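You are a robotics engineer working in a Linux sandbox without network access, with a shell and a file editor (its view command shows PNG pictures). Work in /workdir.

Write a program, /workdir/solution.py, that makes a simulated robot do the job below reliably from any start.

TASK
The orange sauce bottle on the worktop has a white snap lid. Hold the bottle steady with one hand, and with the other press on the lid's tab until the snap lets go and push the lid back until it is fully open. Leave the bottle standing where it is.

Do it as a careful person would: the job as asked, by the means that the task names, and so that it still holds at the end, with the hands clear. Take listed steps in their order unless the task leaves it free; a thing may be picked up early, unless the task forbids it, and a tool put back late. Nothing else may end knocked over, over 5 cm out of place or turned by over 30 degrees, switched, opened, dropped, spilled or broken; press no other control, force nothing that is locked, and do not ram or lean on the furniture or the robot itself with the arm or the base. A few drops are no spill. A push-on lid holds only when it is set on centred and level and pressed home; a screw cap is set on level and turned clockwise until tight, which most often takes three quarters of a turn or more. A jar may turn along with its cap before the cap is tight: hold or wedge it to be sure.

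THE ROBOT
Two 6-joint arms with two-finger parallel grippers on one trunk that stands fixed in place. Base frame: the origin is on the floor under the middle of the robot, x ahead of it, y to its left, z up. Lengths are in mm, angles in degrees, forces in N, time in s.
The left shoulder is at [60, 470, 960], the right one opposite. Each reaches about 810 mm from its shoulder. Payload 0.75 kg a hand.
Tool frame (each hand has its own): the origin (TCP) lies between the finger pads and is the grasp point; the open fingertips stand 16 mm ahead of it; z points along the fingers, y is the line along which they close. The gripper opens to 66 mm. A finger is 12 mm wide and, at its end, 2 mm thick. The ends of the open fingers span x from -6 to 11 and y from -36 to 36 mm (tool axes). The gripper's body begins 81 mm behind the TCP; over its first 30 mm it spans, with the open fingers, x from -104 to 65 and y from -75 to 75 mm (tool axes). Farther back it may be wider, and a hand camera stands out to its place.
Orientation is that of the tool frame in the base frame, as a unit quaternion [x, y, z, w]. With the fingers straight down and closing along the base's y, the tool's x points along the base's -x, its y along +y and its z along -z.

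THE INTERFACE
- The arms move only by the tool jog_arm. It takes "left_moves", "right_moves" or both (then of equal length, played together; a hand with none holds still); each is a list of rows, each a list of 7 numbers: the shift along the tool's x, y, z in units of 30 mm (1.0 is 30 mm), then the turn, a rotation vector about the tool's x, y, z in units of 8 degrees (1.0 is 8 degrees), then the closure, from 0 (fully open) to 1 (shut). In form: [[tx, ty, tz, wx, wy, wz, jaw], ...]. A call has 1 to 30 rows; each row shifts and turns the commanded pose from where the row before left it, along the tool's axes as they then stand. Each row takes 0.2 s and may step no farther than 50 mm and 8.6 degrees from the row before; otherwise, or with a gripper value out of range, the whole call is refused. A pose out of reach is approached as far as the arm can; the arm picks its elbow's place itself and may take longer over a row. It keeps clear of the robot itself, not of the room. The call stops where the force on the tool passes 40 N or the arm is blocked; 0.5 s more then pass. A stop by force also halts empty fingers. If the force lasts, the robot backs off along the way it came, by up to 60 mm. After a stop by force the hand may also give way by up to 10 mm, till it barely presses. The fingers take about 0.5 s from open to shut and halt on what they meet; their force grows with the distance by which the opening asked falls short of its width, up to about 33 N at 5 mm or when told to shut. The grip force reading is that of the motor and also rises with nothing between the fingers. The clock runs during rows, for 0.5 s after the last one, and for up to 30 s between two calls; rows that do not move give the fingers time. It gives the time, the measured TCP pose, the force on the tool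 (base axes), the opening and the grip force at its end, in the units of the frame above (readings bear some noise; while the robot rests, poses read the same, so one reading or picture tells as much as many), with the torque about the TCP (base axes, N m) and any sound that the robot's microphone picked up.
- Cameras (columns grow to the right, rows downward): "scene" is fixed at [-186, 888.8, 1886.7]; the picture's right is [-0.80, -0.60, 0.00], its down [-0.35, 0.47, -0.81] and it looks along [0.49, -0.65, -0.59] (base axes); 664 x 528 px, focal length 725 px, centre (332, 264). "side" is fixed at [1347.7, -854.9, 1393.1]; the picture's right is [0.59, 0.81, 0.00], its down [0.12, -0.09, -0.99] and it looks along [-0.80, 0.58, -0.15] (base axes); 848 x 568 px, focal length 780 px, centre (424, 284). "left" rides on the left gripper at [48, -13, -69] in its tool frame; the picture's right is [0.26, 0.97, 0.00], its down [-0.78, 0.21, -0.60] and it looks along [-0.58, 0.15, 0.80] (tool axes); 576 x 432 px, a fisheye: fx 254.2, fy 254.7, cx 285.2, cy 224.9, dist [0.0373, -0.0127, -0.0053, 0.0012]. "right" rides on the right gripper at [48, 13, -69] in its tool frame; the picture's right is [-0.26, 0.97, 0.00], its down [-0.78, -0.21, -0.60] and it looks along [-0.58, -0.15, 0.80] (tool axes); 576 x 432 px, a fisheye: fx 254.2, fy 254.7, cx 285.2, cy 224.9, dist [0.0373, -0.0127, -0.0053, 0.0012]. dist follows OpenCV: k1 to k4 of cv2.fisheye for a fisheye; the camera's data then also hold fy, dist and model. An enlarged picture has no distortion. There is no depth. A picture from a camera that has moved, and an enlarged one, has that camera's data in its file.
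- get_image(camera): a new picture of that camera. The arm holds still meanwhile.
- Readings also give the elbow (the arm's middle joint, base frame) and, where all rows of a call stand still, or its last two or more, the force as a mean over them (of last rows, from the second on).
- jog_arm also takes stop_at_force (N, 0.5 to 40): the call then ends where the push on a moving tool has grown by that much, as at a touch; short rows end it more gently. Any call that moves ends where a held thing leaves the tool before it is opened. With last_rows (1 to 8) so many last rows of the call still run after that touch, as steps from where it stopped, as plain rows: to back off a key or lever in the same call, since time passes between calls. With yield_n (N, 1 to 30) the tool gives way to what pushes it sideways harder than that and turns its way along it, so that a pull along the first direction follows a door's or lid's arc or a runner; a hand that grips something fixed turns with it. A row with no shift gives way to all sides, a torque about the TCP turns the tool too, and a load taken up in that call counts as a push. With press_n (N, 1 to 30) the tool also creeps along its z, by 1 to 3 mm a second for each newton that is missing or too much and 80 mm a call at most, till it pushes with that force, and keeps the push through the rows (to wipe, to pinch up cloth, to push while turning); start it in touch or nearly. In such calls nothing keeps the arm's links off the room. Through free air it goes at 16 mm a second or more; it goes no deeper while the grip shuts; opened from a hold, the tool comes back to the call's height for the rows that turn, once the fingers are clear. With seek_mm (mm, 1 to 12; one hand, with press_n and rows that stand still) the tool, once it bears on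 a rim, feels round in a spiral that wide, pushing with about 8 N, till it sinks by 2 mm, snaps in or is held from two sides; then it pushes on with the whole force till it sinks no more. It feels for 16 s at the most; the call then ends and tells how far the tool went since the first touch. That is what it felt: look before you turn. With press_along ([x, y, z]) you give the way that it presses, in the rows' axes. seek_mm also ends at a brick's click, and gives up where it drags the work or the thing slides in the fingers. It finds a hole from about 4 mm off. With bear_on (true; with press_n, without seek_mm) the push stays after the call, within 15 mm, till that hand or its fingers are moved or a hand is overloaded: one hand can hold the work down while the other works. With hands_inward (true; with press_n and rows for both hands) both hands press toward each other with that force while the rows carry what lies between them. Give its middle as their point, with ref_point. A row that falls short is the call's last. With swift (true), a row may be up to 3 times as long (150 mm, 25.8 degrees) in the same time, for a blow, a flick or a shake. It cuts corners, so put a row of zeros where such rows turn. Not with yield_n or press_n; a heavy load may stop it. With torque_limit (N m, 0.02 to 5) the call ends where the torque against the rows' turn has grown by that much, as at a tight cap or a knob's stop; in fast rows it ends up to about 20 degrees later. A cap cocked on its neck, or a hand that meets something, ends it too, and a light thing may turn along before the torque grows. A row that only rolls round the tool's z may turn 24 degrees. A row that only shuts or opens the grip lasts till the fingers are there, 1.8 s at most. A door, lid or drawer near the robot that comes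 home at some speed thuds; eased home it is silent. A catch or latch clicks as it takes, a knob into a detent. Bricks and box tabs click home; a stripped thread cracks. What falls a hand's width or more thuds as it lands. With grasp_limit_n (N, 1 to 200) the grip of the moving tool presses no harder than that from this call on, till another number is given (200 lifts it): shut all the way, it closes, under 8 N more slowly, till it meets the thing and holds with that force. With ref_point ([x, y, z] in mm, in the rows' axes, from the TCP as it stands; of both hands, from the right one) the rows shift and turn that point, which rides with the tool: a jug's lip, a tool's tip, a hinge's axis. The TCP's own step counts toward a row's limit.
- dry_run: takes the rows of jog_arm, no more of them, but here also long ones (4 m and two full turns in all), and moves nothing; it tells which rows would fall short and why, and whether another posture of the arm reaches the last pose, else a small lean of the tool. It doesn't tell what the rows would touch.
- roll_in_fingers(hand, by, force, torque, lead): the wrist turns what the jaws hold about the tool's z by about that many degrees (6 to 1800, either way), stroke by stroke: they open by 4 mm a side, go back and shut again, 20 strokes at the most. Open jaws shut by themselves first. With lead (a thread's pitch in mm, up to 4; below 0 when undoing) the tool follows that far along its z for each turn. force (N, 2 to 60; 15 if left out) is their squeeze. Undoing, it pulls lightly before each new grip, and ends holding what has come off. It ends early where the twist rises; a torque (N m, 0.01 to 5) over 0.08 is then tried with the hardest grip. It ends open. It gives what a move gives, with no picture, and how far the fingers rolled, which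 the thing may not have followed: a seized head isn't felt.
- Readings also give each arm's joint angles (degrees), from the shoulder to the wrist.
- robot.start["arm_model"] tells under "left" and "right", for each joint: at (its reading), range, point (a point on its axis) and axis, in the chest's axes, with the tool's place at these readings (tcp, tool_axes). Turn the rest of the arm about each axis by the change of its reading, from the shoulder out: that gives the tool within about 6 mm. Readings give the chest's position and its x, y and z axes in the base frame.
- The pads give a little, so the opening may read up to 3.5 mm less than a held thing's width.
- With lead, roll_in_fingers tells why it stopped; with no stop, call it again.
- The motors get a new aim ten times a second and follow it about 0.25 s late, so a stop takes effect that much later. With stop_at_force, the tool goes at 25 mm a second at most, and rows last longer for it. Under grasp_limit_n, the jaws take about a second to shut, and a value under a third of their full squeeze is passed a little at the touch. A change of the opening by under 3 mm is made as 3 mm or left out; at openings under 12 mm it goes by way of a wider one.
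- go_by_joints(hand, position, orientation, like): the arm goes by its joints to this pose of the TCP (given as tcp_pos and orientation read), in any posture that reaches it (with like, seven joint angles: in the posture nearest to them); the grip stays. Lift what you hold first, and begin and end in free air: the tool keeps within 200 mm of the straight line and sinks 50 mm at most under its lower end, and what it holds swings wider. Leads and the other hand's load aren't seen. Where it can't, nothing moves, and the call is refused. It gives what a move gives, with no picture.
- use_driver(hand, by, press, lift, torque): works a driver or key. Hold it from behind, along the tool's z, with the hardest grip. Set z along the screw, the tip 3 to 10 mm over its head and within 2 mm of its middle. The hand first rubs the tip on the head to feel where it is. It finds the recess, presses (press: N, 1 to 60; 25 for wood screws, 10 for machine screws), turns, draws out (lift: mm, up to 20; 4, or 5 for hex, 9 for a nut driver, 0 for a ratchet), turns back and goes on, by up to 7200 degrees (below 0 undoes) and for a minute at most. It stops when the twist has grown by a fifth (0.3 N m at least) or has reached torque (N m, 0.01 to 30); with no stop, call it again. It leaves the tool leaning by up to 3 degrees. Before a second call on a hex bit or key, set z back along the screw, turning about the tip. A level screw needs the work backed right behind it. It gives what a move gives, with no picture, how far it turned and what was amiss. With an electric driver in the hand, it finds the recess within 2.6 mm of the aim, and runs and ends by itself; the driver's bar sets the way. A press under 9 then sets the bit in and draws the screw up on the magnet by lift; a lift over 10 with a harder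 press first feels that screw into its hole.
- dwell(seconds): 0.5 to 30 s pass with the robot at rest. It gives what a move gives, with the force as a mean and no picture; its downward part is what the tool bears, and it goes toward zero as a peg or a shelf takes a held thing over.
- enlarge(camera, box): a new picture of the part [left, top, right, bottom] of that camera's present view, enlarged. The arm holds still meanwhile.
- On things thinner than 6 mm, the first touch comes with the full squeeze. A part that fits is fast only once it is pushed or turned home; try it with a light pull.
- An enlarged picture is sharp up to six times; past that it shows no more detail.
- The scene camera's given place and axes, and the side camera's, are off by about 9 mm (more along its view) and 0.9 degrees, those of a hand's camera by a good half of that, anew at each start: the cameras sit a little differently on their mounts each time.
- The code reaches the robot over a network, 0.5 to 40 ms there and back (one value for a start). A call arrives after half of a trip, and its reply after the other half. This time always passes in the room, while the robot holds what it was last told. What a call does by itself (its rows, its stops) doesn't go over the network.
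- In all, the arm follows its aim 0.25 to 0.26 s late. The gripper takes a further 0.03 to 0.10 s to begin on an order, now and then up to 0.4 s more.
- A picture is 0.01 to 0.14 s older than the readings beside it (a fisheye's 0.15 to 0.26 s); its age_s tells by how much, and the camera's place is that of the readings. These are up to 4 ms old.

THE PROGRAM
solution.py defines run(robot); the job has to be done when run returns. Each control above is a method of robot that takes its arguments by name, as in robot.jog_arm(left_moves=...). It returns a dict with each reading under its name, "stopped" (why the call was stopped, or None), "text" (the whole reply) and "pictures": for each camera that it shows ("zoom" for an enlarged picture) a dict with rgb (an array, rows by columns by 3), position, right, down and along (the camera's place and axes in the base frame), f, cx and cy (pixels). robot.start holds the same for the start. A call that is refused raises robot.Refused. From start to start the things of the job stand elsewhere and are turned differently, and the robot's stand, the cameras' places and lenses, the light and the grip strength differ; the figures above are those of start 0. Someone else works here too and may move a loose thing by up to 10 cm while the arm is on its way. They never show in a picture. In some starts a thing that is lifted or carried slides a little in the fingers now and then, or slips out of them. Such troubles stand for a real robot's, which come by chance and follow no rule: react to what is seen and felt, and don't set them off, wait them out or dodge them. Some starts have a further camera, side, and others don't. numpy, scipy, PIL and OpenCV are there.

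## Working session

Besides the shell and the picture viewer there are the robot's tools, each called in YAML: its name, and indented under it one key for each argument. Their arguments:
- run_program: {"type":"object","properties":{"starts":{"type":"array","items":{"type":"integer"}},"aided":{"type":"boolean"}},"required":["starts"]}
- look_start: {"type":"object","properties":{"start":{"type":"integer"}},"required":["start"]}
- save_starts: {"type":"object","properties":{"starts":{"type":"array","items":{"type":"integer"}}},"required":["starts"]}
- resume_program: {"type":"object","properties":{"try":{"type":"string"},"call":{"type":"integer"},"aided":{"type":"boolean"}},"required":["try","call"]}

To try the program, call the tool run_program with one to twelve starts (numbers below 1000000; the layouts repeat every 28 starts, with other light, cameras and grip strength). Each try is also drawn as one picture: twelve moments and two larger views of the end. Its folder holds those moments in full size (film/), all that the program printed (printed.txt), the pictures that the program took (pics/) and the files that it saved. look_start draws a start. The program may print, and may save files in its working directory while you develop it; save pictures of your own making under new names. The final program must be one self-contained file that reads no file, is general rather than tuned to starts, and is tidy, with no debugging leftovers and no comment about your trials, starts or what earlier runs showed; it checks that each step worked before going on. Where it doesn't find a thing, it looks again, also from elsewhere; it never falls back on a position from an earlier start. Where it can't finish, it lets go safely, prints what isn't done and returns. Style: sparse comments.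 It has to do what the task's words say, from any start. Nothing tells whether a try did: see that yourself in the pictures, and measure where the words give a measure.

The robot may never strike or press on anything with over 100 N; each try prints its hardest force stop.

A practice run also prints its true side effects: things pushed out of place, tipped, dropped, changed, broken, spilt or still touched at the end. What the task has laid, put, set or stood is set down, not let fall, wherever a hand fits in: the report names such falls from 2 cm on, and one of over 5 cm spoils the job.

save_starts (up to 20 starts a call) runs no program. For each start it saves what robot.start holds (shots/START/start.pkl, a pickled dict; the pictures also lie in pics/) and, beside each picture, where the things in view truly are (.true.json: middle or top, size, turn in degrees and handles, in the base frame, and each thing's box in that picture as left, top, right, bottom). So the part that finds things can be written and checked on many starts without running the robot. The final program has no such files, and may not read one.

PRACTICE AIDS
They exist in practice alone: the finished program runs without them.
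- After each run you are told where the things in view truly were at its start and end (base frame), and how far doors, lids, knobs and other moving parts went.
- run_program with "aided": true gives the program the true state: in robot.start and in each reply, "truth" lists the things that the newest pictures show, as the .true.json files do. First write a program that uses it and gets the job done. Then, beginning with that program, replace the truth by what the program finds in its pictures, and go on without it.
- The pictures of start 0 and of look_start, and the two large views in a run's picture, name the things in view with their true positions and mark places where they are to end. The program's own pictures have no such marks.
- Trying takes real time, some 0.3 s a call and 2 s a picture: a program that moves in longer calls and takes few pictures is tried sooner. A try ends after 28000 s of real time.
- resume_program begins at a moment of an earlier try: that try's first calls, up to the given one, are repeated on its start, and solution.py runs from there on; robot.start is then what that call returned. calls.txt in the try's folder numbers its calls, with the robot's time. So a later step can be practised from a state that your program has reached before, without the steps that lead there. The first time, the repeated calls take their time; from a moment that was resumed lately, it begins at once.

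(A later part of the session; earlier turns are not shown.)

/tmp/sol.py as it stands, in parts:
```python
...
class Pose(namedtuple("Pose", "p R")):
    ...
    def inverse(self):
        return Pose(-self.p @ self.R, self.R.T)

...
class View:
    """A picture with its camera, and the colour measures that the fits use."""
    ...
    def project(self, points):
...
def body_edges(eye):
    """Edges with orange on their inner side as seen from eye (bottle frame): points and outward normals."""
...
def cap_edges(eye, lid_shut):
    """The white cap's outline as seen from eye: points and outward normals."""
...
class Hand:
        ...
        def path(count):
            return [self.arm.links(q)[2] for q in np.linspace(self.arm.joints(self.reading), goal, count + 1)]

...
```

```bash
cd /workdir && cat src/a_vision.py
```

```text
"""Open the sauce bottle's snap lid: one hand holds the bottle, the other lifts the tab and folds the lid back."""
from collections import namedtuple
from contextlib import suppress
from itertools import product

import cv2
import numpy as np
from scipy.ndimage import map_coordinates
from scipy.spatial.transform import Rotation

UP = np.array([0.0, 0.0, 1.0])

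# Bottle frame (mm): origin under the middle of the foot, z up, x toward the tab.
BODY_Z = [0, 3, 8, 20, 35, 50, 65, 80, 95, 110, 122, 130, 138, 146, 155, 165, 173, 178, 183]
BODY_X = [17.7, 23.3, 25.8, 25.4, 25.4, 24.8, 23.6, 23.1, 24.6, 25.4,
          25.7, 25.3, 23.5, 20.6, 19.6, 19.6, 18.2, 16.8, 16.8]
BODY_Y = [33.1, 38.0, 40.4, 40.4, 40.4, 40.2, 37.4, 37.1, 39.6, 40.5,
          40.4, 39.8, 37.2, 32.5, 27.9, 22.6, 18.3, 16.8, 16.8]
BODY_POWER = ([0, 60, 125, 150, 183], [2.5, 2.7, 2.6, 2.65, 1.85])
LABELS = [(0.0, 65.7, 26.8, 113.0), (180.0, 56.0, 31.0, 100.0)]  # middle and half angle, bottom, top
CAP_RADIUS, CAP_BOTTOM, SEAM, CAP_TOP, CAP_BEVEL = 20.0, 182.3, 195.6, 206.7, 3.2
HINGE = np.array([-20.0, 0.0, 197.5])
TAB_CORNERS = np.array(list(product((18.0, 24.5), (-7.0, 7.0), (197.0, 200.5))))
TAB_REACH = TAB_CORNERS[:, 0].max() - HINGE[0]
AJAR, RAISED, FULLY_OPEN, LID_TOLERANCE = 23.0, 41.0, 150.0, 9.0

# Finger wedge in the tool frame: its end, and how it grows per mm behind the end.
TIP_Z, TIP_TOP, TIP_BOTTOM, TIP_INNER, TIP_OUTER = 16.7, 8.1, -2.0, 0.8, 1.2
TOP_SLOPE, BOTTOM_SLOPE, SIDE_SLOPE = 0.22, 0.18, 0.39
TIP_MIDDLE = (TIP_TOP + TIP_BOTTOM) / 2

# Degrees by which waist, shoulder and elbow trail their command when they turn backward and forward.
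PLAY = np.array([[-0.15, 0.05, -0.8], [0.15, 0.45, -0.02]])
PLAY_PER_METRE = np.array([[0.0, -4.9, 0.0], [0.0, -1.4, 0.0]])  # of the hand's distance from the waist
STILL = [0.0] * 6

WORKTOP_MIDDLE, WORKTOP_SPAN = np.array([500.0, 0.0, 914.0]), (400, 550)  # the region that is searched
HOLD_HEIGHT, FOLD_PITCH = 163.0, 5.0
HOLD_DOWN_FORCE, MOST_LIFT_FORCE, STOP_FORCE, BLOCKED_FORCE = 18.0, 28.0, 8.0, 18.0
CLEAR_LEAD, ATTEMPTS = 0.15, 4


class Trouble(Exception):
    """A step did not work."""


def unit(v):
    return v / np.linalg.norm(v, axis=-1, keepdims=True)


def wrap(degrees):
    return (degrees + 180.0) % 360.0 - 180.0


def turn(rotation_vector):
    return Rotation.from_rotvec(rotation_vector, degrees=True).as_matrix()


def turn_between(a, b):
    return Rotation.from_matrix(b @ a.T).as_rotvec(degrees=True)


def heading(degrees):
    a = np.radians(degrees)
    return np.stack([np.cos(a), np.sin(a), np.zeros_like(a)], -1)


def azimuth(v):
    return np.degrees(np.arctan2(v[1], v[0]))


class Pose(namedtuple("Pose", "p R")):
    def __call__(self, points):
        return np.asarray(points, float) @ self.R.T + self.p

    def __matmul__(self, other):
        return Pose(self(other.p), self.R @ other.R)

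    def inverse(self):
        return Pose(-self.p @ self.R, self.R.T)

    def shifted(self, by):
        return Pose(self.p + by, self.R)

    def backed(self, mm):
        return self.shifted(-mm * self.R[:, 2])


def swing(point, rotation_vector):
    """The motion that turns about an axis through point."""
    rotation = turn(rotation_vector)
    return Pose(point - rotation @ point, rotation)


# ---------------------------------------------------------------- pictures

def camera_of(picture):
    axes = np.column_stack([picture[k] for k in ("right", "down", "along")])
    return Pose(np.array(picture["position"], float), Rotation.from_matrix(axes).as_matrix())


class View:
    """A picture with its camera, and the colour measures that the fits use."""

    def __init__(self, picture, camera=None):
        self.data = picture
        self.position, self.axes = camera or camera_of(picture)
        self.rgb = picture["rgb"].astype(np.float32) + 4
        self.size = np.array(self.rgb.shape[1::-1])
        r, g, b = self.rgb.transpose(2, 0, 1)
        self.orange = np.clip((1.45 - (g + b) / r) / 0.7, 0, 1) * np.clip((r - 40) / 40, 0, 1)
        self.sauce = np.clip((self.orange - 0.45) / 0.35, 0, 1)
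        self.bright = b / np.percentile(b, 99.5)
        self.white = np.clip((b / r - 0.6) / 0.15, 0, 1) * np.clip((self.bright - 0.3) / 0.15, 0, 1)
        self.dark = 1 - np.clip((2 * r - b) / np.percentile(r, 80), 0, 1)

    def project(self, points):
        c = self.data
        x, y, z = np.moveaxis((points - self.position) @ self.axes, -1, 0)
        if c.get("model") == "fisheye":
            radius = np.hypot(x, y) + 1e-9
            angle = np.arctan2(radius, z)
            scale = angle * np.polyval([*c["dist"][::-1], 1.0], angle ** 2) / radius
        else:
            scale = 1 / np.maximum(z, 1.0)
        return np.stack([c["cx"] + c["f"] * x * scale, c["cy"] + c.get("fy", c["f"]) * y * scale], -1)

    def pixels_per_mm(self, point):
        return self.data["f"] / np.linalg.norm(point - self.position)

    def shows(self, pixels):
        return ((pixels > 3) & (pixels < self.size - 3)).all(-1)

    def outward(self, points, normals):
        pixels = self.project(points)
        return pixels, unit(self.project(points + 0.1 * normals) - pixels)

    def box_round(self, points, margin):
        pixels = self.project(points)
        middle = (pixels.min(0) + pixels.max(0)) / 2
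        half = np.ptp(pixels, axis=0).max() / 2 + margin * self.pixels_per_mm(points.mean(0))
        half = min(half, self.size.min() / 2 - 1)
        middle = np.clip(middle, half, self.size - half)
        return [int(v) for v in (*(middle - half), *(middle + half))]


def sample(layer, pixels):
    return map_coordinates(layer, [pixels[..., 1] - 0.5, pixels[..., 0] - 0.5], order=1, mode="nearest")


def hull_mask(view, points):
    mask = np.zeros(view.rgb.shape[:2], np.float32)
    return cv2.fillConvexPoly(mask, cv2.convexHull(view.project(points).astype(np.int32)), 1.0)


def find_steps(layer, pixels, normals, reach):
    """Offset and height of the strongest drop of the layer along each normal."""
    width = int(np.clip(reach / 2, 4, 12))
    count = int(2 * reach)
    offsets = 0.5 * np.arange(-count - width, count + width + 1)
    line = pixels[:, None] + normals[:, None] * offsets[:, None]
    beside = 1.5 * (normals[:, ::-1] * [1, -1])[:, None]
    profile = sum(sample(layer, line + k * beside) for k in (-1, 0, 1)) / 3
    ramp = np.linspace(0.3, 1, width)
    drop = np.lib.stride_tricks.sliding_window_view(profile, 2 * width + 1, axis=1) @ np.r_[ramp, 0, -ramp[::-1]]
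    drop /= ramp.sum()
    best = np.clip((drop * (1 - 0.3 * np.linspace(-1, 1, drop.shape[1]) ** 2)).argmax(1), 1, drop.shape[1] - 2)
    a, b, c = (drop[np.arange(len(drop)), best + k] for k in (-1, 0, 1))
    return 0.5 * (best - count + np.clip(0.5 * (a - c) / np.minimum(a - 2 * b + c, -1e-6), -1, 1)), b


def robust_solve(residuals, start, spread, scale):
    """Gauss-Newton with Cauchy weights and a prior of the given spread round zero."""
    x = np.array(start, float)
    for _ in range(4):
        r = residuals(x)
        jacobian = np.stack([(residuals(x + 1e-3 * e) - r) / 1e-3 for e in np.eye(len(x))], 1)
        weight = 0.3 / (scale ** 2 + r ** 2)
        prior = 1 / np.square(spread)
        normal = jacobian.T @ (jacobian * weight[:, None]) + np.diag(prior)
        x -= np.linalg.solve(normal, jacobian.T @ (weight * r) + prior * x)
    return x


# ---------------------------------------------------------------- the bottle's shape

def body_point(z, angle):
    c, s = np.cos(np.radians(angle)), np.sin(np.radians(angle))
    power = np.interp(z, *BODY_POWER)
    k = (np.abs(c) ** power + np.abs(s) ** power) ** (-1 / power)
    return np.stack([np.interp(z, BODY_Z, BODY_X) * k * c, np.interp(z, BODY_Z, BODY_Y) * k * s, z + 0 * c], -1)


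def body_frame(z, angle):
    """Point, sideways tangent, upward tangent and normal of the body's surface."""
    sideways = unit(body_point(z, angle + 1) - body_point(z, angle - 1))
    upward = unit(body_point(z + 1.5, angle) - body_point(z - 1.5, angle))
    return body_point(z, angle), sideways, upward, unit(np.cross(sideways, upward))


def on_label(z, angle, grow=0.0):
    return np.any([(np.abs(wrap(angle - middle)) < half + 2 * grow) & (z > low - grow) & (z < high + grow)
                   for middle, half, low, high in LABELS], axis=0)


def label_borders():
    """Points on the labels' edges, with tangent, surface normal and the direction into the label."""
    parts = []
    for middle, half, low, high in LABELS:
        across, upward = middle + np.linspace(-0.9, 0.9, 16) * half, np.linspace(low + 4, high - 4, 12)
        for z, sign in ((low, 1), (high, -1)):
            point, sideways, up, normal = body_frame(np.full(16, z), across)
            parts.append((point, sideways, normal, sign * up))
        for sign in (1, -1):
            point, sideways, up, normal = body_frame(upward, np.full(12, middle - sign * half))
            parts.append((point, up, normal, sign * sideways))
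    return [np.concatenate(part) for part in zip(*parts)]


GRID_Z, GRID_ANGLE = np.meshgrid(np.arange(7.0, 181, 3.5), np.arange(0.0, 361, 6), indexing="ij")
GRID_POINT, _, _, GRID_NORMAL = body_frame(GRID_Z, GRID_ANGLE)
BORDERS = label_borders()
BOTTLE_BOX = np.array([[x, y, z] for x in (-25, 25) for y in (-35, 35) for z in (0, CAP_TOP)])
CAP_BOX = np.array([[x, y, z] for x in (-20, 20) for y in (-20, 20) for z in (165, CAP_TOP)])
LID_BOX = np.array([[x, y, z] for x in (-55, 20) for y in (-20, 20) for z in (150, 235)])


def edge_normals(points, tangents, toward, eye):
    normals = unit(np.cross(points - eye, tangents))
    return normals * np.sign((normals * toward).sum(-1, keepdims=True))


def body_edges(eye):
    """Edges with orange on their inner side as seen from eye (bottle frame): points and outward normals."""
    facing = ((eye - GRID_POINT) * GRID_NORMAL).sum(-1)
    i, j = np.nonzero(facing[:, :-1] * facing[:, 1:] < 0)
    z, angle = GRID_Z[i, j], GRID_ANGLE[i, j] + 6 * facing[i, j] / (facing[i, j] - facing[i, j + 1])
    keep = ~on_label(z, angle, 4.0)
    outline, _, _, outline_normals = body_frame(z[keep], angle[keep])

    foot, sideways, _, normal = body_frame(np.full(36, 2.5), np.arange(0.0, 360, 10))
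    keep = (unit(eye - foot) * unit(normal * [1, 1, 0])).sum(-1) > 0.2
    foot, foot_normals = foot[keep], edge_normals(foot[keep], sideways[keep], -UP, eye)

    border, tangent, normal, inward = BORDERS
    keep = (unit(eye - border) * normal).sum(-1) > 0.2
    border, border_normals = border[keep], edge_normals(border[keep], tangent[keep], inward[keep], eye)

    points = np.concatenate([outline, foot, border])
    normals = np.concatenate([outline_normals, foot_normals, border_normals])
    probe = (points + 0.8 * normals)[:, None] + unit(eye - points)[:, None] * np.arange(4.0, 100, 6)[:, None]
    x, y, z = np.moveaxis(probe, -1, 0)
    power = np.interp(z, *BODY_POWER)
    spread = np.abs(x / np.interp(z, BODY_Z, BODY_X)) ** power + np.abs(y / np.interp(z, BODY_Z, BODY_Y)) ** power
    hidden = np.where(z < CAP_BOTTOM, spread < 0.97, (np.hypot(x, y) < CAP_RADIUS + 1) & (z < CAP_TOP)).any(1)
    return points[~hidden], normals[~hidden]


def cap_edges(eye, lid_shut):
    """The white cap's outline as seen from eye: points and outward normals."""
    radial = heading(np.arange(0.0, 360, 6))
    tangent = np.cross(UP, radial)
    near = radial @ eye > CAP_RADIUS
    points = [CAP_RADIUS * radial[near] + CAP_BOTTOM * UP]
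    normals = [edge_normals(points[0], tangent[near], -UP, eye)]
    flank = np.degrees(np.arccos(min(CAP_RADIUS / np.hypot(*eye[:2]), 1.0)))
    heights = np.arange(CAP_BOTTOM + 1.5, CAP_TOP - CAP_BEVEL if lid_shut else SEAM - 1, 1.5)
    for side in heading(azimuth(eye) + np.array([-flank, flank])):
        points.append(CAP_RADIUS * side + heights[:, None] * UP)
        normals.append(np.tile(side, (len(heights), 1)))
    if lid_shut:
        far = ~near if eye[2] > CAP_TOP else near
        core = (CAP_RADIUS - CAP_BEVEL) * radial[far] + (CAP_TOP - CAP_BEVEL) * UP
        normals.append(edge_normals(core + CAP_BEVEL * UP, tangent[far], UP, eye))
        points.append(core + CAP_BEVEL * normals[-1])
    points, normals = np.concatenate(points), np.concatenate(normals)
    clear_of_tab = np.linalg.norm(np.cross(TAB_CORNERS[:, None] - eye, unit(points - eye)), axis=-1).min(0) > 3
    return points[clear_of_tab], normals[clear_of_tab]


# ---------------------------------------------------------------- finding the bottle

Fit = namedtuple("Fit", "pose body cap")  # with the shares of the body's and the cap's edges that were found


def fit_bottle(view, guess, reaches, spread=(30.0, 4.0, 15.0), lid_shut=True, covered=None):
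    """Fit the bottle's pose to the picture's edges. spread: how far place, lean and turn may be off."""
    pivot = 160 * UP

    def pose_of(x):
        return guess @ swing(pivot, x[3:]).shifted(x[:3])

    x = np.zeros(6)
    for reach in reaches:
        pose = pose_of(x)
        eye = pose.inverse()(view.position)
        body, cap = body_edges(eye), cap_edges(eye, lid_shut)
        points, normals = (np.concatenate(pair) for pair in zip(body, cap))
        is_cap = np.arange(len(points)) >= len(body[0])
        pixels, outward = view.outward(pose(points), normals @ pose.R.T)
        scale = view.pixels_per_mm(pose(pivot))
        offset, height = np.zeros((2, len(points)))
        for layer, part in ((view.orange, ~is_cap), (view.bright, is_cap)):
            offset[part], height[part] = find_steps(layer, pixels[part], outward[part], max(reach * scale, 2.0))
        found = pixels + offset[:, None] * outward
        in_sight = view.shows(pixels)
        if covered is not None:
            in_sight &= sample(covered, pixels) < 0.5
        good = in_sight & (height > np.where(is_cap, 0.1, 0.22))

        def residuals(x):
            return ((view.project(pose_of(x)(points[good])) - found[good]) * outward[good]).sum(1) / scale

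        x = robust_solve(residuals, x, np.repeat(spread, [3, 2, 1]), max(reach / 5, 0.3))
    close = np.zeros(len(points), bool)
    close[good] = np.abs(residuals(x)) < max(0.8, 1.0 / scale)
    return Fit(pose_of(x), *(close[part].sum() / max((in_sight & part).sum(), 20) for part in (~is_cap, is_cap)))


def likely_places(view, middle, span, lifts):
    """Places for the bottle's foot where the picture shows an orange column under a white top, best first."""
    steps = [np.arange(-s, s + 1, 7.0) for s in span]
    feet = middle + np.stack(np.meshgrid(*steps, lifts), -1).reshape(-1, 3)
    across = unit(np.cross(UP, feet - view.position))

    def mean(layer, spots):
        pixels = np.stack([view.project(feet + side * across + z * UP) for side, z in spots])
        return (sample(cv2.GaussianBlur(layer, (0, 0), 1.5), pixels) * view.shows(pixels)).mean(0)

    inner = [(0, 168), (-11, 160), (11, 160), (-17, 140), (0, 140), (17, 140), (0, 15)]
    outer = [(side * s, z) for side in (-1, 1) for s, z in ((0, 215), (30, 195), (34, 175), (52, 135), (52, 20))]
    top = [(-10, 200), (0, 200), (10, 200)]
    score = mean(view.sauce, inner) + 0.5 * mean(view.white, top) - mean(view.sauce, outer)
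    places = []
    while len(places) < 2 and score.max() > 0.55:
        places.append(feet[score.argmax()])
        score[np.linalg.norm(feet - places[-1], axis=1) < 60] = 0
    return places


def slide_bottle(view, guess, layers):
    """Shift the guess to where the colours on the two sides of its edges match best. Gives match and pose."""
    eye = guess.inverse()(view.position)
    ray = unit(guess(130 * UP) - view.position)
    across = unit(np.cross(ray, UP))
    steps = np.arange(-32.0, 33, 4)
    shifts = np.stack(np.meshgrid(steps, steps, np.arange(-36.0, 37, 12)), -1).reshape(-1, 3)
    shifts = shifts @ np.array([across, np.cross(ray, across), ray])
    match = 0.0
    for (points, normals), layer, weight in zip((body_edges(eye), cap_edges(eye, True)), layers, (1.0, 0.7)):
        inner, outer = (view.project(guess(points[::3] + mm * normals[::3]) + shifts[:, None]) for mm in (-4, 4))
        match = match + weight * (sample(layer, inner) - sample(layer, outer)).mean(1)
    return match.max(), guess.shifted(shifts[match.argmax()])


def front_label_vote(view, pose, covered):
    """From -1 to 1: whether the taller label, over which the tab lies, is on the pose's front."""
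    z, angle = (a.ravel() for a in np.meshgrid([105.0, 107.0, 111.0], np.r_[-52:53:4.0, 128:233:4.0]))
    points, _, _, normals = body_frame(z, angle)
    pixels = view.project(pose(points))
    facing = (unit(pose.inverse()(view.position) - points) * normals).sum(1)
    weight = np.clip(facing - 0.15, 0, 0.3) * view.shows(pixels) * (sample(view.dark, pixels) < 0.4)
    if covered is not None:
        weight *= 1 - sample(covered, pixels)
    votes = np.where(angle < 90, 1, -1) * (1 - 2 * sample(view.sauce, pixels))
    return weight @ votes / max(weight.sum(), 2.0)


def search_bottle(view, foot, covered=None):
    """Try every turn of the bottle near foot. Gives the best fit and its lead over the one turned half round."""
    def quality(fit):
        return fit.body + 0.3 * fit.cap + 0.2 * front_label_vote(view, fit.pose, covered)

    blur = 2 * view.pixels_per_mm(foot + 130 * UP)
    layers = [cv2.GaussianBlur(layer, (0, 0), blur) for layer in (view.sauce, view.white - view.sauce)]
    slid = [slide_bottle(view, Pose(foot, turn(yaw * UP)), layers) for yaw in range(0, 360, 30)]
    slid.sort(key=lambda match_and_pose: -match_and_pose[0])
    best = max((fit_bottle(view, pose, (12, 9, 6, 4, 2), covered=covered) for _, pose in slid[:6]), key=quality).pose
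    pair = [fit_bottle(view, best @ swing(UP, yaw * UP), (6, 4, 2, 1.5), covered=covered) for yaw in (0, 180)]
    pair.sort(key=quality, reverse=True)
    return pair[0], quality(pair[0]) - quality(pair[1])


def lid_edges(eye):
    """The lid's rim and the outline of its top as seen from eye (frame of the shut lid): points and tangents."""
    radial = heading(np.arange(0.0, 360, 5))
    tangent = np.cross(UP, radial)
    near = radial @ eye > CAP_RADIUS
    rim, top = near | (eye[2] < SEAM), ~near if eye[2] > CAP_TOP else near
    core = (CAP_RADIUS - CAP_BEVEL) * radial[top] + (CAP_TOP - CAP_BEVEL) * UP
    outline = core + CAP_BEVEL * edge_normals(core + CAP_BEVEL * UP, tangent[top], UP, eye)
    return np.vstack([CAP_RADIUS * radial[rim] + SEAM * UP, outline]), np.vstack([tangent[rim], tangent[top]])


def lid_match(view, bottle, covered, angles):
    """How well a lid at each of the angles explains the picture's edges and white area."""
    ring = heading(np.arange(0.0, 360, 10))
    layers = ((CAP_RADIUS, SEAM), (CAP_RADIUS, CAP_TOP - CAP_BEVEL), (CAP_RADIUS - CAP_BEVEL, CAP_TOP))
    dome = np.concatenate([radius * ring + z * UP for radius, z in layers])
    collar = np.concatenate([CAP_RADIUS * ring + z * UP for z in (CAP_BOTTOM, SEAM)])
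    scale = view.pixels_per_mm(bottle(HINGE))
    whiteness = (view.white - 0.5) * (1 - covered) * (1 - hull_mask(view, bottle(collar)))
    lid_area = np.pi * (CAP_RADIUS * scale) ** 2
    slopes = np.gradient(cv2.GaussianBlur(np.log(view.rgb[..., 2] + 10), (0, 0), 0.6 * scale), 1 / scale)[::-1]

    def match(lid):
        points, tangents = lid_edges(lid.inverse()(view.position))
        pixels, along = view.outward(lid(points), tangents @ lid.R.T)
        across = along[:, ::-1] * [1, -1]
        slope = np.stack([sample(s, pixels + np.multiply.outer([-0.6, 0, 0.6], scale * across)) for s in slopes], -1)
        edge, clutter = (slope * across).sum(-1) ** 2, 4 * (slope * along).sum(-1) ** 2
        clean = np.array([0.25, 0.5, 0.25]) @ ((edge - clutter) / (edge + clutter + 0.05 ** 2))
        weight = 1 - sample(covered, pixels)
        inside = np.maximum(hull_mask(view, lid(dome)), hull_mask(view, lid(TAB_CORNERS)))
        return clean @ weight / max(weight.sum(), 40) + 0.5 * (whiteness * inside).sum() / lid_area

    return np.array([match(bottle @ swing(HINGE, [0, -angle, 0])) for angle in angles])


def lid_angle(view, bottle, covered, last_angle):
    """The lid's angle in the picture. As glare is white too, a leap from shut to far back needs a clear lead."""
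    angles = np.arange(0.0, FULLY_OPEN + 11, 2)
    ray = unit(bottle(CAP_BOTTOM * UP) - view.position)
    match = np.max([lid_match(view, bottle.shifted(mm * ray), covered, angles) for mm in (0, 2.5, 5)], axis=0)
    return angles[(match - 0.15 * ((angles > 100) & (last_angle < RAISED))).argmax()]


# ---------------------------------------------------------------- the fingers as their camera sees them

def finger_section(depth, gap):
    """Top, bottom, inner and outer face of the +y finger, depth mm behind its end."""
    return (TIP_TOP + TOP_SLOPE * depth, TIP_BOTTOM - BOTTOM_SLOPE * depth,
            gap / 2 + TIP_INNER + 0 * depth, gap / 2 + TIP_OUTER + SIDE_SLOPE * depth)


def finger_outline(gap):
    """Points on the open fingers' outline, their tangents and directions away from the finger (tool frame)."""
    rows = []
    for mirror in (np.array([1, 1, 1]), np.array([1, -1, 1])):
        for depth in np.arange(1.5, 24, 1.5):
            top, bottom, inner, outer = finger_section(depth, gap)
            rows.append(mirror * np.array([[top, outer, TIP_Z - depth], [TOP_SLOPE, SIDE_SLOPE, -1], [0, 1, 1]]))
            rows.append(mirror * np.array([[bottom, inner, TIP_Z - depth], [BOTTOM_SLOPE, 0, 1], [0, -1, 0]]))
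        for x in np.linspace(TIP_BOTTOM + 1.5, TIP_TOP - 1.5, 8):
            rows.append(mirror * np.array([[x, gap / 2 + TIP_INNER, TIP_Z], [1, 0, 0], [0, 0, 1]]))
    return np.array(rows).transpose(1, 0, 2)


def fit_mount(view, tool, gap):
    """How far the hand's camera sits from its given place (tool axes), and the share of finger edges found."""
    points, tangents, away = finger_outline(gap)
    normals = edge_normals(points, tangents, away, tool.inverse()(view.position)) @ tool.R.T
    outward = view.outward(tool(points), normals)[1]
    shifts = np.stack(np.meshgrid(*[np.arange(-16, 16.1, 1.6)] * 3), -1).reshape(-1, 3)
    pixels = view.project(tool(points - shifts[:, None]))
    scale = view.pixels_per_mm(tool(TIP_Z * UP))
    blurred = cv2.GaussianBlur(view.dark, (0, 0), 0.7 * scale)
    contrast = sample(blurred, pixels - 1.2 * scale * outward) - sample(blurred, pixels + 1.2 * scale * outward)
    x = shifts[contrast.sum(1).argmax()]
    for reach in (3.0, 1.5, 1.0):
        pixels = view.project(tool(points - x))
        offset, height = find_steps(view.dark, pixels, outward, reach * scale)
        good = height > 0.15
        found = (pixels + offset[:, None] * outward)[good]

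        def residuals(x):
            return ((view.project(tool(points[good] - x)) - found) * outward[good]).sum(1) / scale

        x = robust_solve(residuals, x, np.full(3, 5.0), reach / 5)
    return x, (np.abs(residuals(x)) < 0.4).sum() / len(points)


def finger_mask(view, tool, gap):
    """Where the hand's own fingers cover its picture."""
    depth = np.linspace(0, 50, 11)
    top, bottom, inner, outer = finger_section(depth, gap)
    corners = np.concatenate([np.stack([x, y, TIP_Z - depth], 1) for x in (top, bottom) for y in (inner, outer)])
    mask = np.maximum(*(hull_mask(view, tool(corners * [1, side, 1])) for side in (1, -1)))
    grow = 2 * int(1.5 * view.pixels_per_mm(tool(TIP_Z * UP))) + 1
    return cv2.dilate(mask, np.ones((grow, grow), np.uint8))
```

```bash
cd /workdir && ls runs/041_start28030/ runs/041_start28030/pics | head -100; cat dev/t24.py; cat dev/trace.py; cat dev/build.sh; cat dev/faults.py
```

```text
runs/041_start28030/:
calls.txt
film
film.png
log.pkl
pics
printed.txt
solution.py
trace.txt

runs/041_start28030/pics:
000_left.json
000_left.png
000_right.json
000_right.png
000_scene.json
000_scene.png
000_side.json
000_side.png
001_scene.json
001_scene.png
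005_right.json
005_right.png
006_zoom.json
006_zoom.png
012_left.json
012_left.png
013_zoom.json
013_zoom.png
015_zoom.json
015_zoom.png
017_zoom.json
017_zoom.png
020_zoom.json
020_zoom.png
026_zoom.json
026_zoom.png
029_zoom.json
029_zoom.png
030_zoom.json
030_zoom.png
033_zoom.json
033_zoom.png
034_zoom.json
034_zoom.png
037_zoom.json
037_zoom.png
040_zoom.json
040_zoom.png
042_zoom.json
042_zoom.png
044_zoom.json
044_zoom.png
046_zoom.json
046_zoom.png
058_zoom.json
058_zoom.png
059_zoom.json
059_zoom.png
062_zoom.json
062_zoom.png
063_zoom.json
063_zoom.png
086_right.json
086_right.png
087_zoom.json
087_zoom.png
089_left.json
089_left.png
090_zoom.json
090_zoom.png
093_zoom.json
093_zoom.png
095_zoom.json
095_zoom.png
097_zoom.json
097_zoom.png
101_zoom.json
101_zoom.png
104_zoom.json
104_zoom.png
105_zoom.json
105_zoom.png
108_zoom.json
108_zoom.png
109_zoom.json
109_zoom.png
113_zoom.json
113_zoom.png
114_zoom.json
114_zoom.png
135_right.json
135_right.png
136_zoom.json
136_zoom.png
138_left.json
138_left.png
139_zoom.json
139_zoom.png
141_zoom.json
import pickle,sys,glob,numpy as np,cv2
sys.path.insert(0,'/tmp')
import sol
from sol import *
from PIL import Image
np.set_printoptions(precision=1,suppress=True,linewidth=200)
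L=pickle.load(open('runs/027_start1412/log.pkl','rb'))
ims=[]
for e in L:
    if e['tag']=='track' and e['n'] in (47,49,51,72,74,76):
        v=View(e['pic'],Pose(*e['cam'])); im=e['pic']['rgb'].copy()
        im[e['covered']]=(im[e['covered']]*0.7).astype(np.uint8)
        for P,col in ((Pose(*e['guess']),(0,255,0)),(Pose(*e['pose']),(255,0,0))):
            pts,_=cap_edges(P.inverse()(v.position),True)
            for p in v.project(P(pts)): cv2.circle(im,(int(p[0]),int(p[1])),2,col,-1)
        ims.append(Image.fromarray(im).resize((520,520),Image.LANCZOS))
W=Image.new('RGB',(1560,1040))
for k,i in enumerate(ims): W.paste(i,(520*(k%3),520*(k//3)))
W.save('/tmp/m1.png')


import pickle
np.set_printoptions(precision=1, suppress=True, linewidth=200)
LOG, LINES, STATE = [], [], dict(truth='', lid=None, t=0, n=0)
def _tr(reply):
    t = reply.get('truth') or []
    b = [x for x in t if x['name'] == 'burger sauce bottle']; l = [x for x in t if 'lid' in x['name']]
    if l: STATE['lid'] = l[0]['now']
    if b: STATE['b'] = f"B{[int(v) for v in b[0]['centre']]} y{b[0]['yaw']:.0f} t{b[0]['tilt']}"
    STATE['truth'] = f"{STATE.get('b','')} L{STATE['lid']}"
def _line(*a):
    LINES.append(f"[{STATE['n']:3d} {STATE['t']:5.1f}] " + ' '.join(str(x) for x in a)); open('trace.txt', 'w').write('\n'.join(LINES) + '\n')
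class Proxy:
    def __init__(s, robot): s.r = robot; s.start = robot.start; s.Refused = robot.Refused; _tr(robot.start); LOG.append(dict(tag='start', reply={a: b for a, b in robot.start.items() if a not in ('pictures', 'text')}))
    def __getattr__(s, name):
        def call(**k):
            try: reply = getattr(s.r, name)(**k)
            except s.Refused as e: _line('REFUSED', name, e); raise
            STATE['n'] += 1; STATE['t'] = reply.get('time_s', STATE['t']); _tr(reply)
            if name not in ('get_image', 'enlarge'): LOG.append(dict(tag='call', n=STATE['n'], name=name, args=k, reply={a: b for a, b in reply.items() if a not in ('pictures', 'text', 'truth')}))
            extra = [x for x in reply['text'].split('\n') if x and not x.startswith(('stops so far', 'left_', 'right_', 'time_s', 'chest', 'left joints', 'right joints'))]
            if extra and name not in ('get_image', 'enlarge'): _line('   TEXT', name, extra)
            return reply
        return call
def _wrap(cls, name, after):
    f = getattr(cls, name)
    def g(self, *a, **k):
        try: r = f(self, *a, **k)
        except Trouble as e: _line('TROUBLE in', name, e); raise
        after(self, r, *a, **k); return r
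    setattr(cls, name, g)
def _jog(h, r, *path, **k):
    if h.bottle is None: return
    e = (h.pose.p - (h.bottle.inverse() @ path[0]).p) if path else ''
    _line('  jog', h.name[0], 'tip', h.pose([TIP_TOP, 0, TIP_Z]), 'err', e, 'F', h.force, 'lag', h.lag, STATE['truth'])
_wrap(Hand, 'jog', _jog)
_wrap(Hand, 'turn_joints', lambda h, r, q: _line('  joints', h.name[0], q, 'off', h.arm.joints(h.reading) - q, 'F', h.force))
for _m in ('grip', 'bear_down', 'ease_off'): _wrap(Hand, _m, lambda h, r, *a, _m=_m: _line('  ' + _m, h.name[0], 'tip', h.tip if h.bottle else '', 'F', h.force, 'gap', h.gap, STATE['truth']))
_fit = fit_bottle
def fit_bottle(view, guess, reaches, spread=(30.0, 4.0, 15.0), lid_shut=True, covered=None):
    f = _fit(view, guess, reaches, spread, lid_shut, covered)
    if spread[0] < 20:
        _line(' track', f'q {f.body:.2f} {f.cap:.2f}', 'moved', guess.inverse()(f.pose(190 * UP)) - 190 * UP, 'turn', turn_between(guess.R, f.pose.R))
        LOG.append(dict(tag='track', n=STATE['n'], pic=view.data, cam=(view.position, view.axes), guess=tuple(guess), pose=tuple(f.pose), covered=covered > .5, lid=STATE['lid'], lid_shut=lid_shut))
    return f
_la = lid_angle
def lid_angle(view, bottle, covered, last):
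    global lid_match
    M = []; keep = lid_match
    lid_match = lambda *a: (M.append(keep(*a)), M[-1])[1]
    r = _la(view, bottle, covered, last); lid_match = keep
    m = np.max(M, axis=0); A = np.arange(0.0, FULLY_OPEN + 11, 2)
    _line(' lid', r, A[m.argmax()], f'peak {m.max():.2f} margin {m.max()-m[abs(A-A[m.argmax()])>=16].max():.2f}')
    LOG.append(dict(tag='lid', n=STATE['n'], pic=view.data, cam=(view.position, view.axes), pose=tuple(bottle), covered=covered > .5, lid=STATE['lid']))
    return r
_search = search_bottle
def search_bottle(view, foot, covered=None):
    f, lead = _search(view, foot, covered)
    _line('search', f'q {f.body:.2f} {f.cap:.2f} lead {lead:.2f}', f.pose(190 * UP), f'yaw {azimuth(f.pose.R[:,0]):.0f}', STATE['truth'])
    return f, lead
def _phase(name):
    def after(j, r, *a, **k):
        more = ''
        if name == 'take_position':
            p = r; more = f'{p.opener.name} psi {wrap(p.opener.way(p.opener_heading)-180):.0f} hold {p.holder.way(p.holder_heading):.0f} mounts ' + ' '.join(f'{h.mount}{h.mount_quality:.2f}' for h in j.hands)
        if name == 'inspect':
            more = f'seen {j.lid}'
        if name == 'take_hold': more = f'gap {j.holder.gap} {j.holder.pose.p}'
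        _line('==', name, more, STATE['truth'])
        if name == 'take_position': print(more.split(' mounts')[0], end='; ')
        if name == 'inspect': print(f"{j.lid:.0f}/{STATE['lid']}" if STATE['lid'] is not None else f'{j.lid:.0f}', end=' ')
    _wrap(Job, name, after)
for _n in [n for n in vars(Job) if not n.startswith('_') and n not in ('expect', 'withdraw')]: _phase(_n)
_run = run
def run(robot):
    try: _run(Proxy(robot))
    finally: pickle.dump(LOG, open('log.pkl', 'wb'))
cd /workdir; cat src/a_vision.py src/b_arm.py src/c_job.py > /tmp/sol.py
if [ "$1" = final ]; then cp /tmp/sol.py solution.py; else cat /tmp/sol.py dev/trace.py > solution.py; fi
python3 -m py_compile solution.py; rm -rf __pycache__

_FIRED = []
def _fault(robot):
    b = [x for x in robot.start['truth'] if x['name'] == 'burger sauce bottle'][0]['centre']
    return {402: 'shift', 523: 'half', 478: 'blind', 428: 'tab', 496: 'shift2', 487: 'final', 510: 'smallshift', 567: 'blind'}.get(int(round(b[0])))
_run2 = run
def run(robot):
    fault = _fault(robot); print('FAULT', fault)
    def once():
        if _FIRED: return False
        _FIRED.append(1); return True
    if fault in ('shift', 'shift2', 'smallshift'):
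        f = Job.take_hold
        def g(self, *a):
            if once():
                for h in self.hands: h.bottle = h.bottle.shifted({'shift': np.array([60., 70, 0]), 'shift2': np.array([-30., -85, 0]), 'smallshift': np.array([22., 12, 0])}[fault])
            return f(self, *a)
        Job.take_hold = g
    if fault == 'half':
        f = Job.fold_lid
        def g(self):
            if once(): raise Trouble('injected')
            return f(self)
        Job.fold_lid = g
    if fault == 'final':
        f = Job.attempt
        def g(self):
            f(self)
            if once(): raise Trouble('injected')
        Job.attempt = g
    if fault == 'tab':
        f = Hand.nudge
        def g(self, s):
            f(self, s)
            if self.force[2] < -10 and once(): raise Trouble('injected')
        Hand.nudge = g
    if fault == 'blind':
        global likely_places
        lp = likely_places
        likely_places = lambda v, *a: lp(v, *a) if v.data.get('model') == 'fisheye' else []
    _run2(robot)
```

```bash
cd /workdir && sh dev/build.sh && cat > dev/t26.py <<'E'
import pickle,sys,glob,numpy as np,cv2
sys.path.insert(0,'/tmp')
import sol
from sol import *
from PIL import Image
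np.set_printoptions(precision=1,suppress=True,linewidth=200)
L=pickle.load(open(sys.argv[1]+'/log.pkl','rb'))
ns=[int(a) for a in sys.argv[2:]]
ims=[]
for e in L:
    if e['tag']=='track' and e['n'] in ns:
        v=View(e['pic'],Pose(*e['cam'])); im=e['pic']['rgb'].copy()
        im[e['covered']]=(im[e['covered']]*0.7).astype(np.uint8)
        for P,col in ((Pose(*e['guess']),(0,255,0)),(Pose(*e['pose']),(255,0,0))):
            pts,_=cap_edges(P.inverse()(v.position),e.get('lid_shut',True))
            pts=np.vstack([pts,body_edges(P.inverse()(v.position))[0]])
            for p in v.project(P(pts)): cv2.circle(im,(int(p[0]),int(p[1])),2,col,-1)
        ims.append(Image.fromarray(im).resize((520,520),Image.LANCZOS))
W=Image.new('RGB',(1560,1040))
for k,i in enumerate(ims): W.paste(i,(520*(k%3),520*(k//3)))
W.save('/tmp/m1.png')
E
python3 dev/t26.py runs/041_start28030 31 35 39 48 52 95
```

```text
(no output)
```

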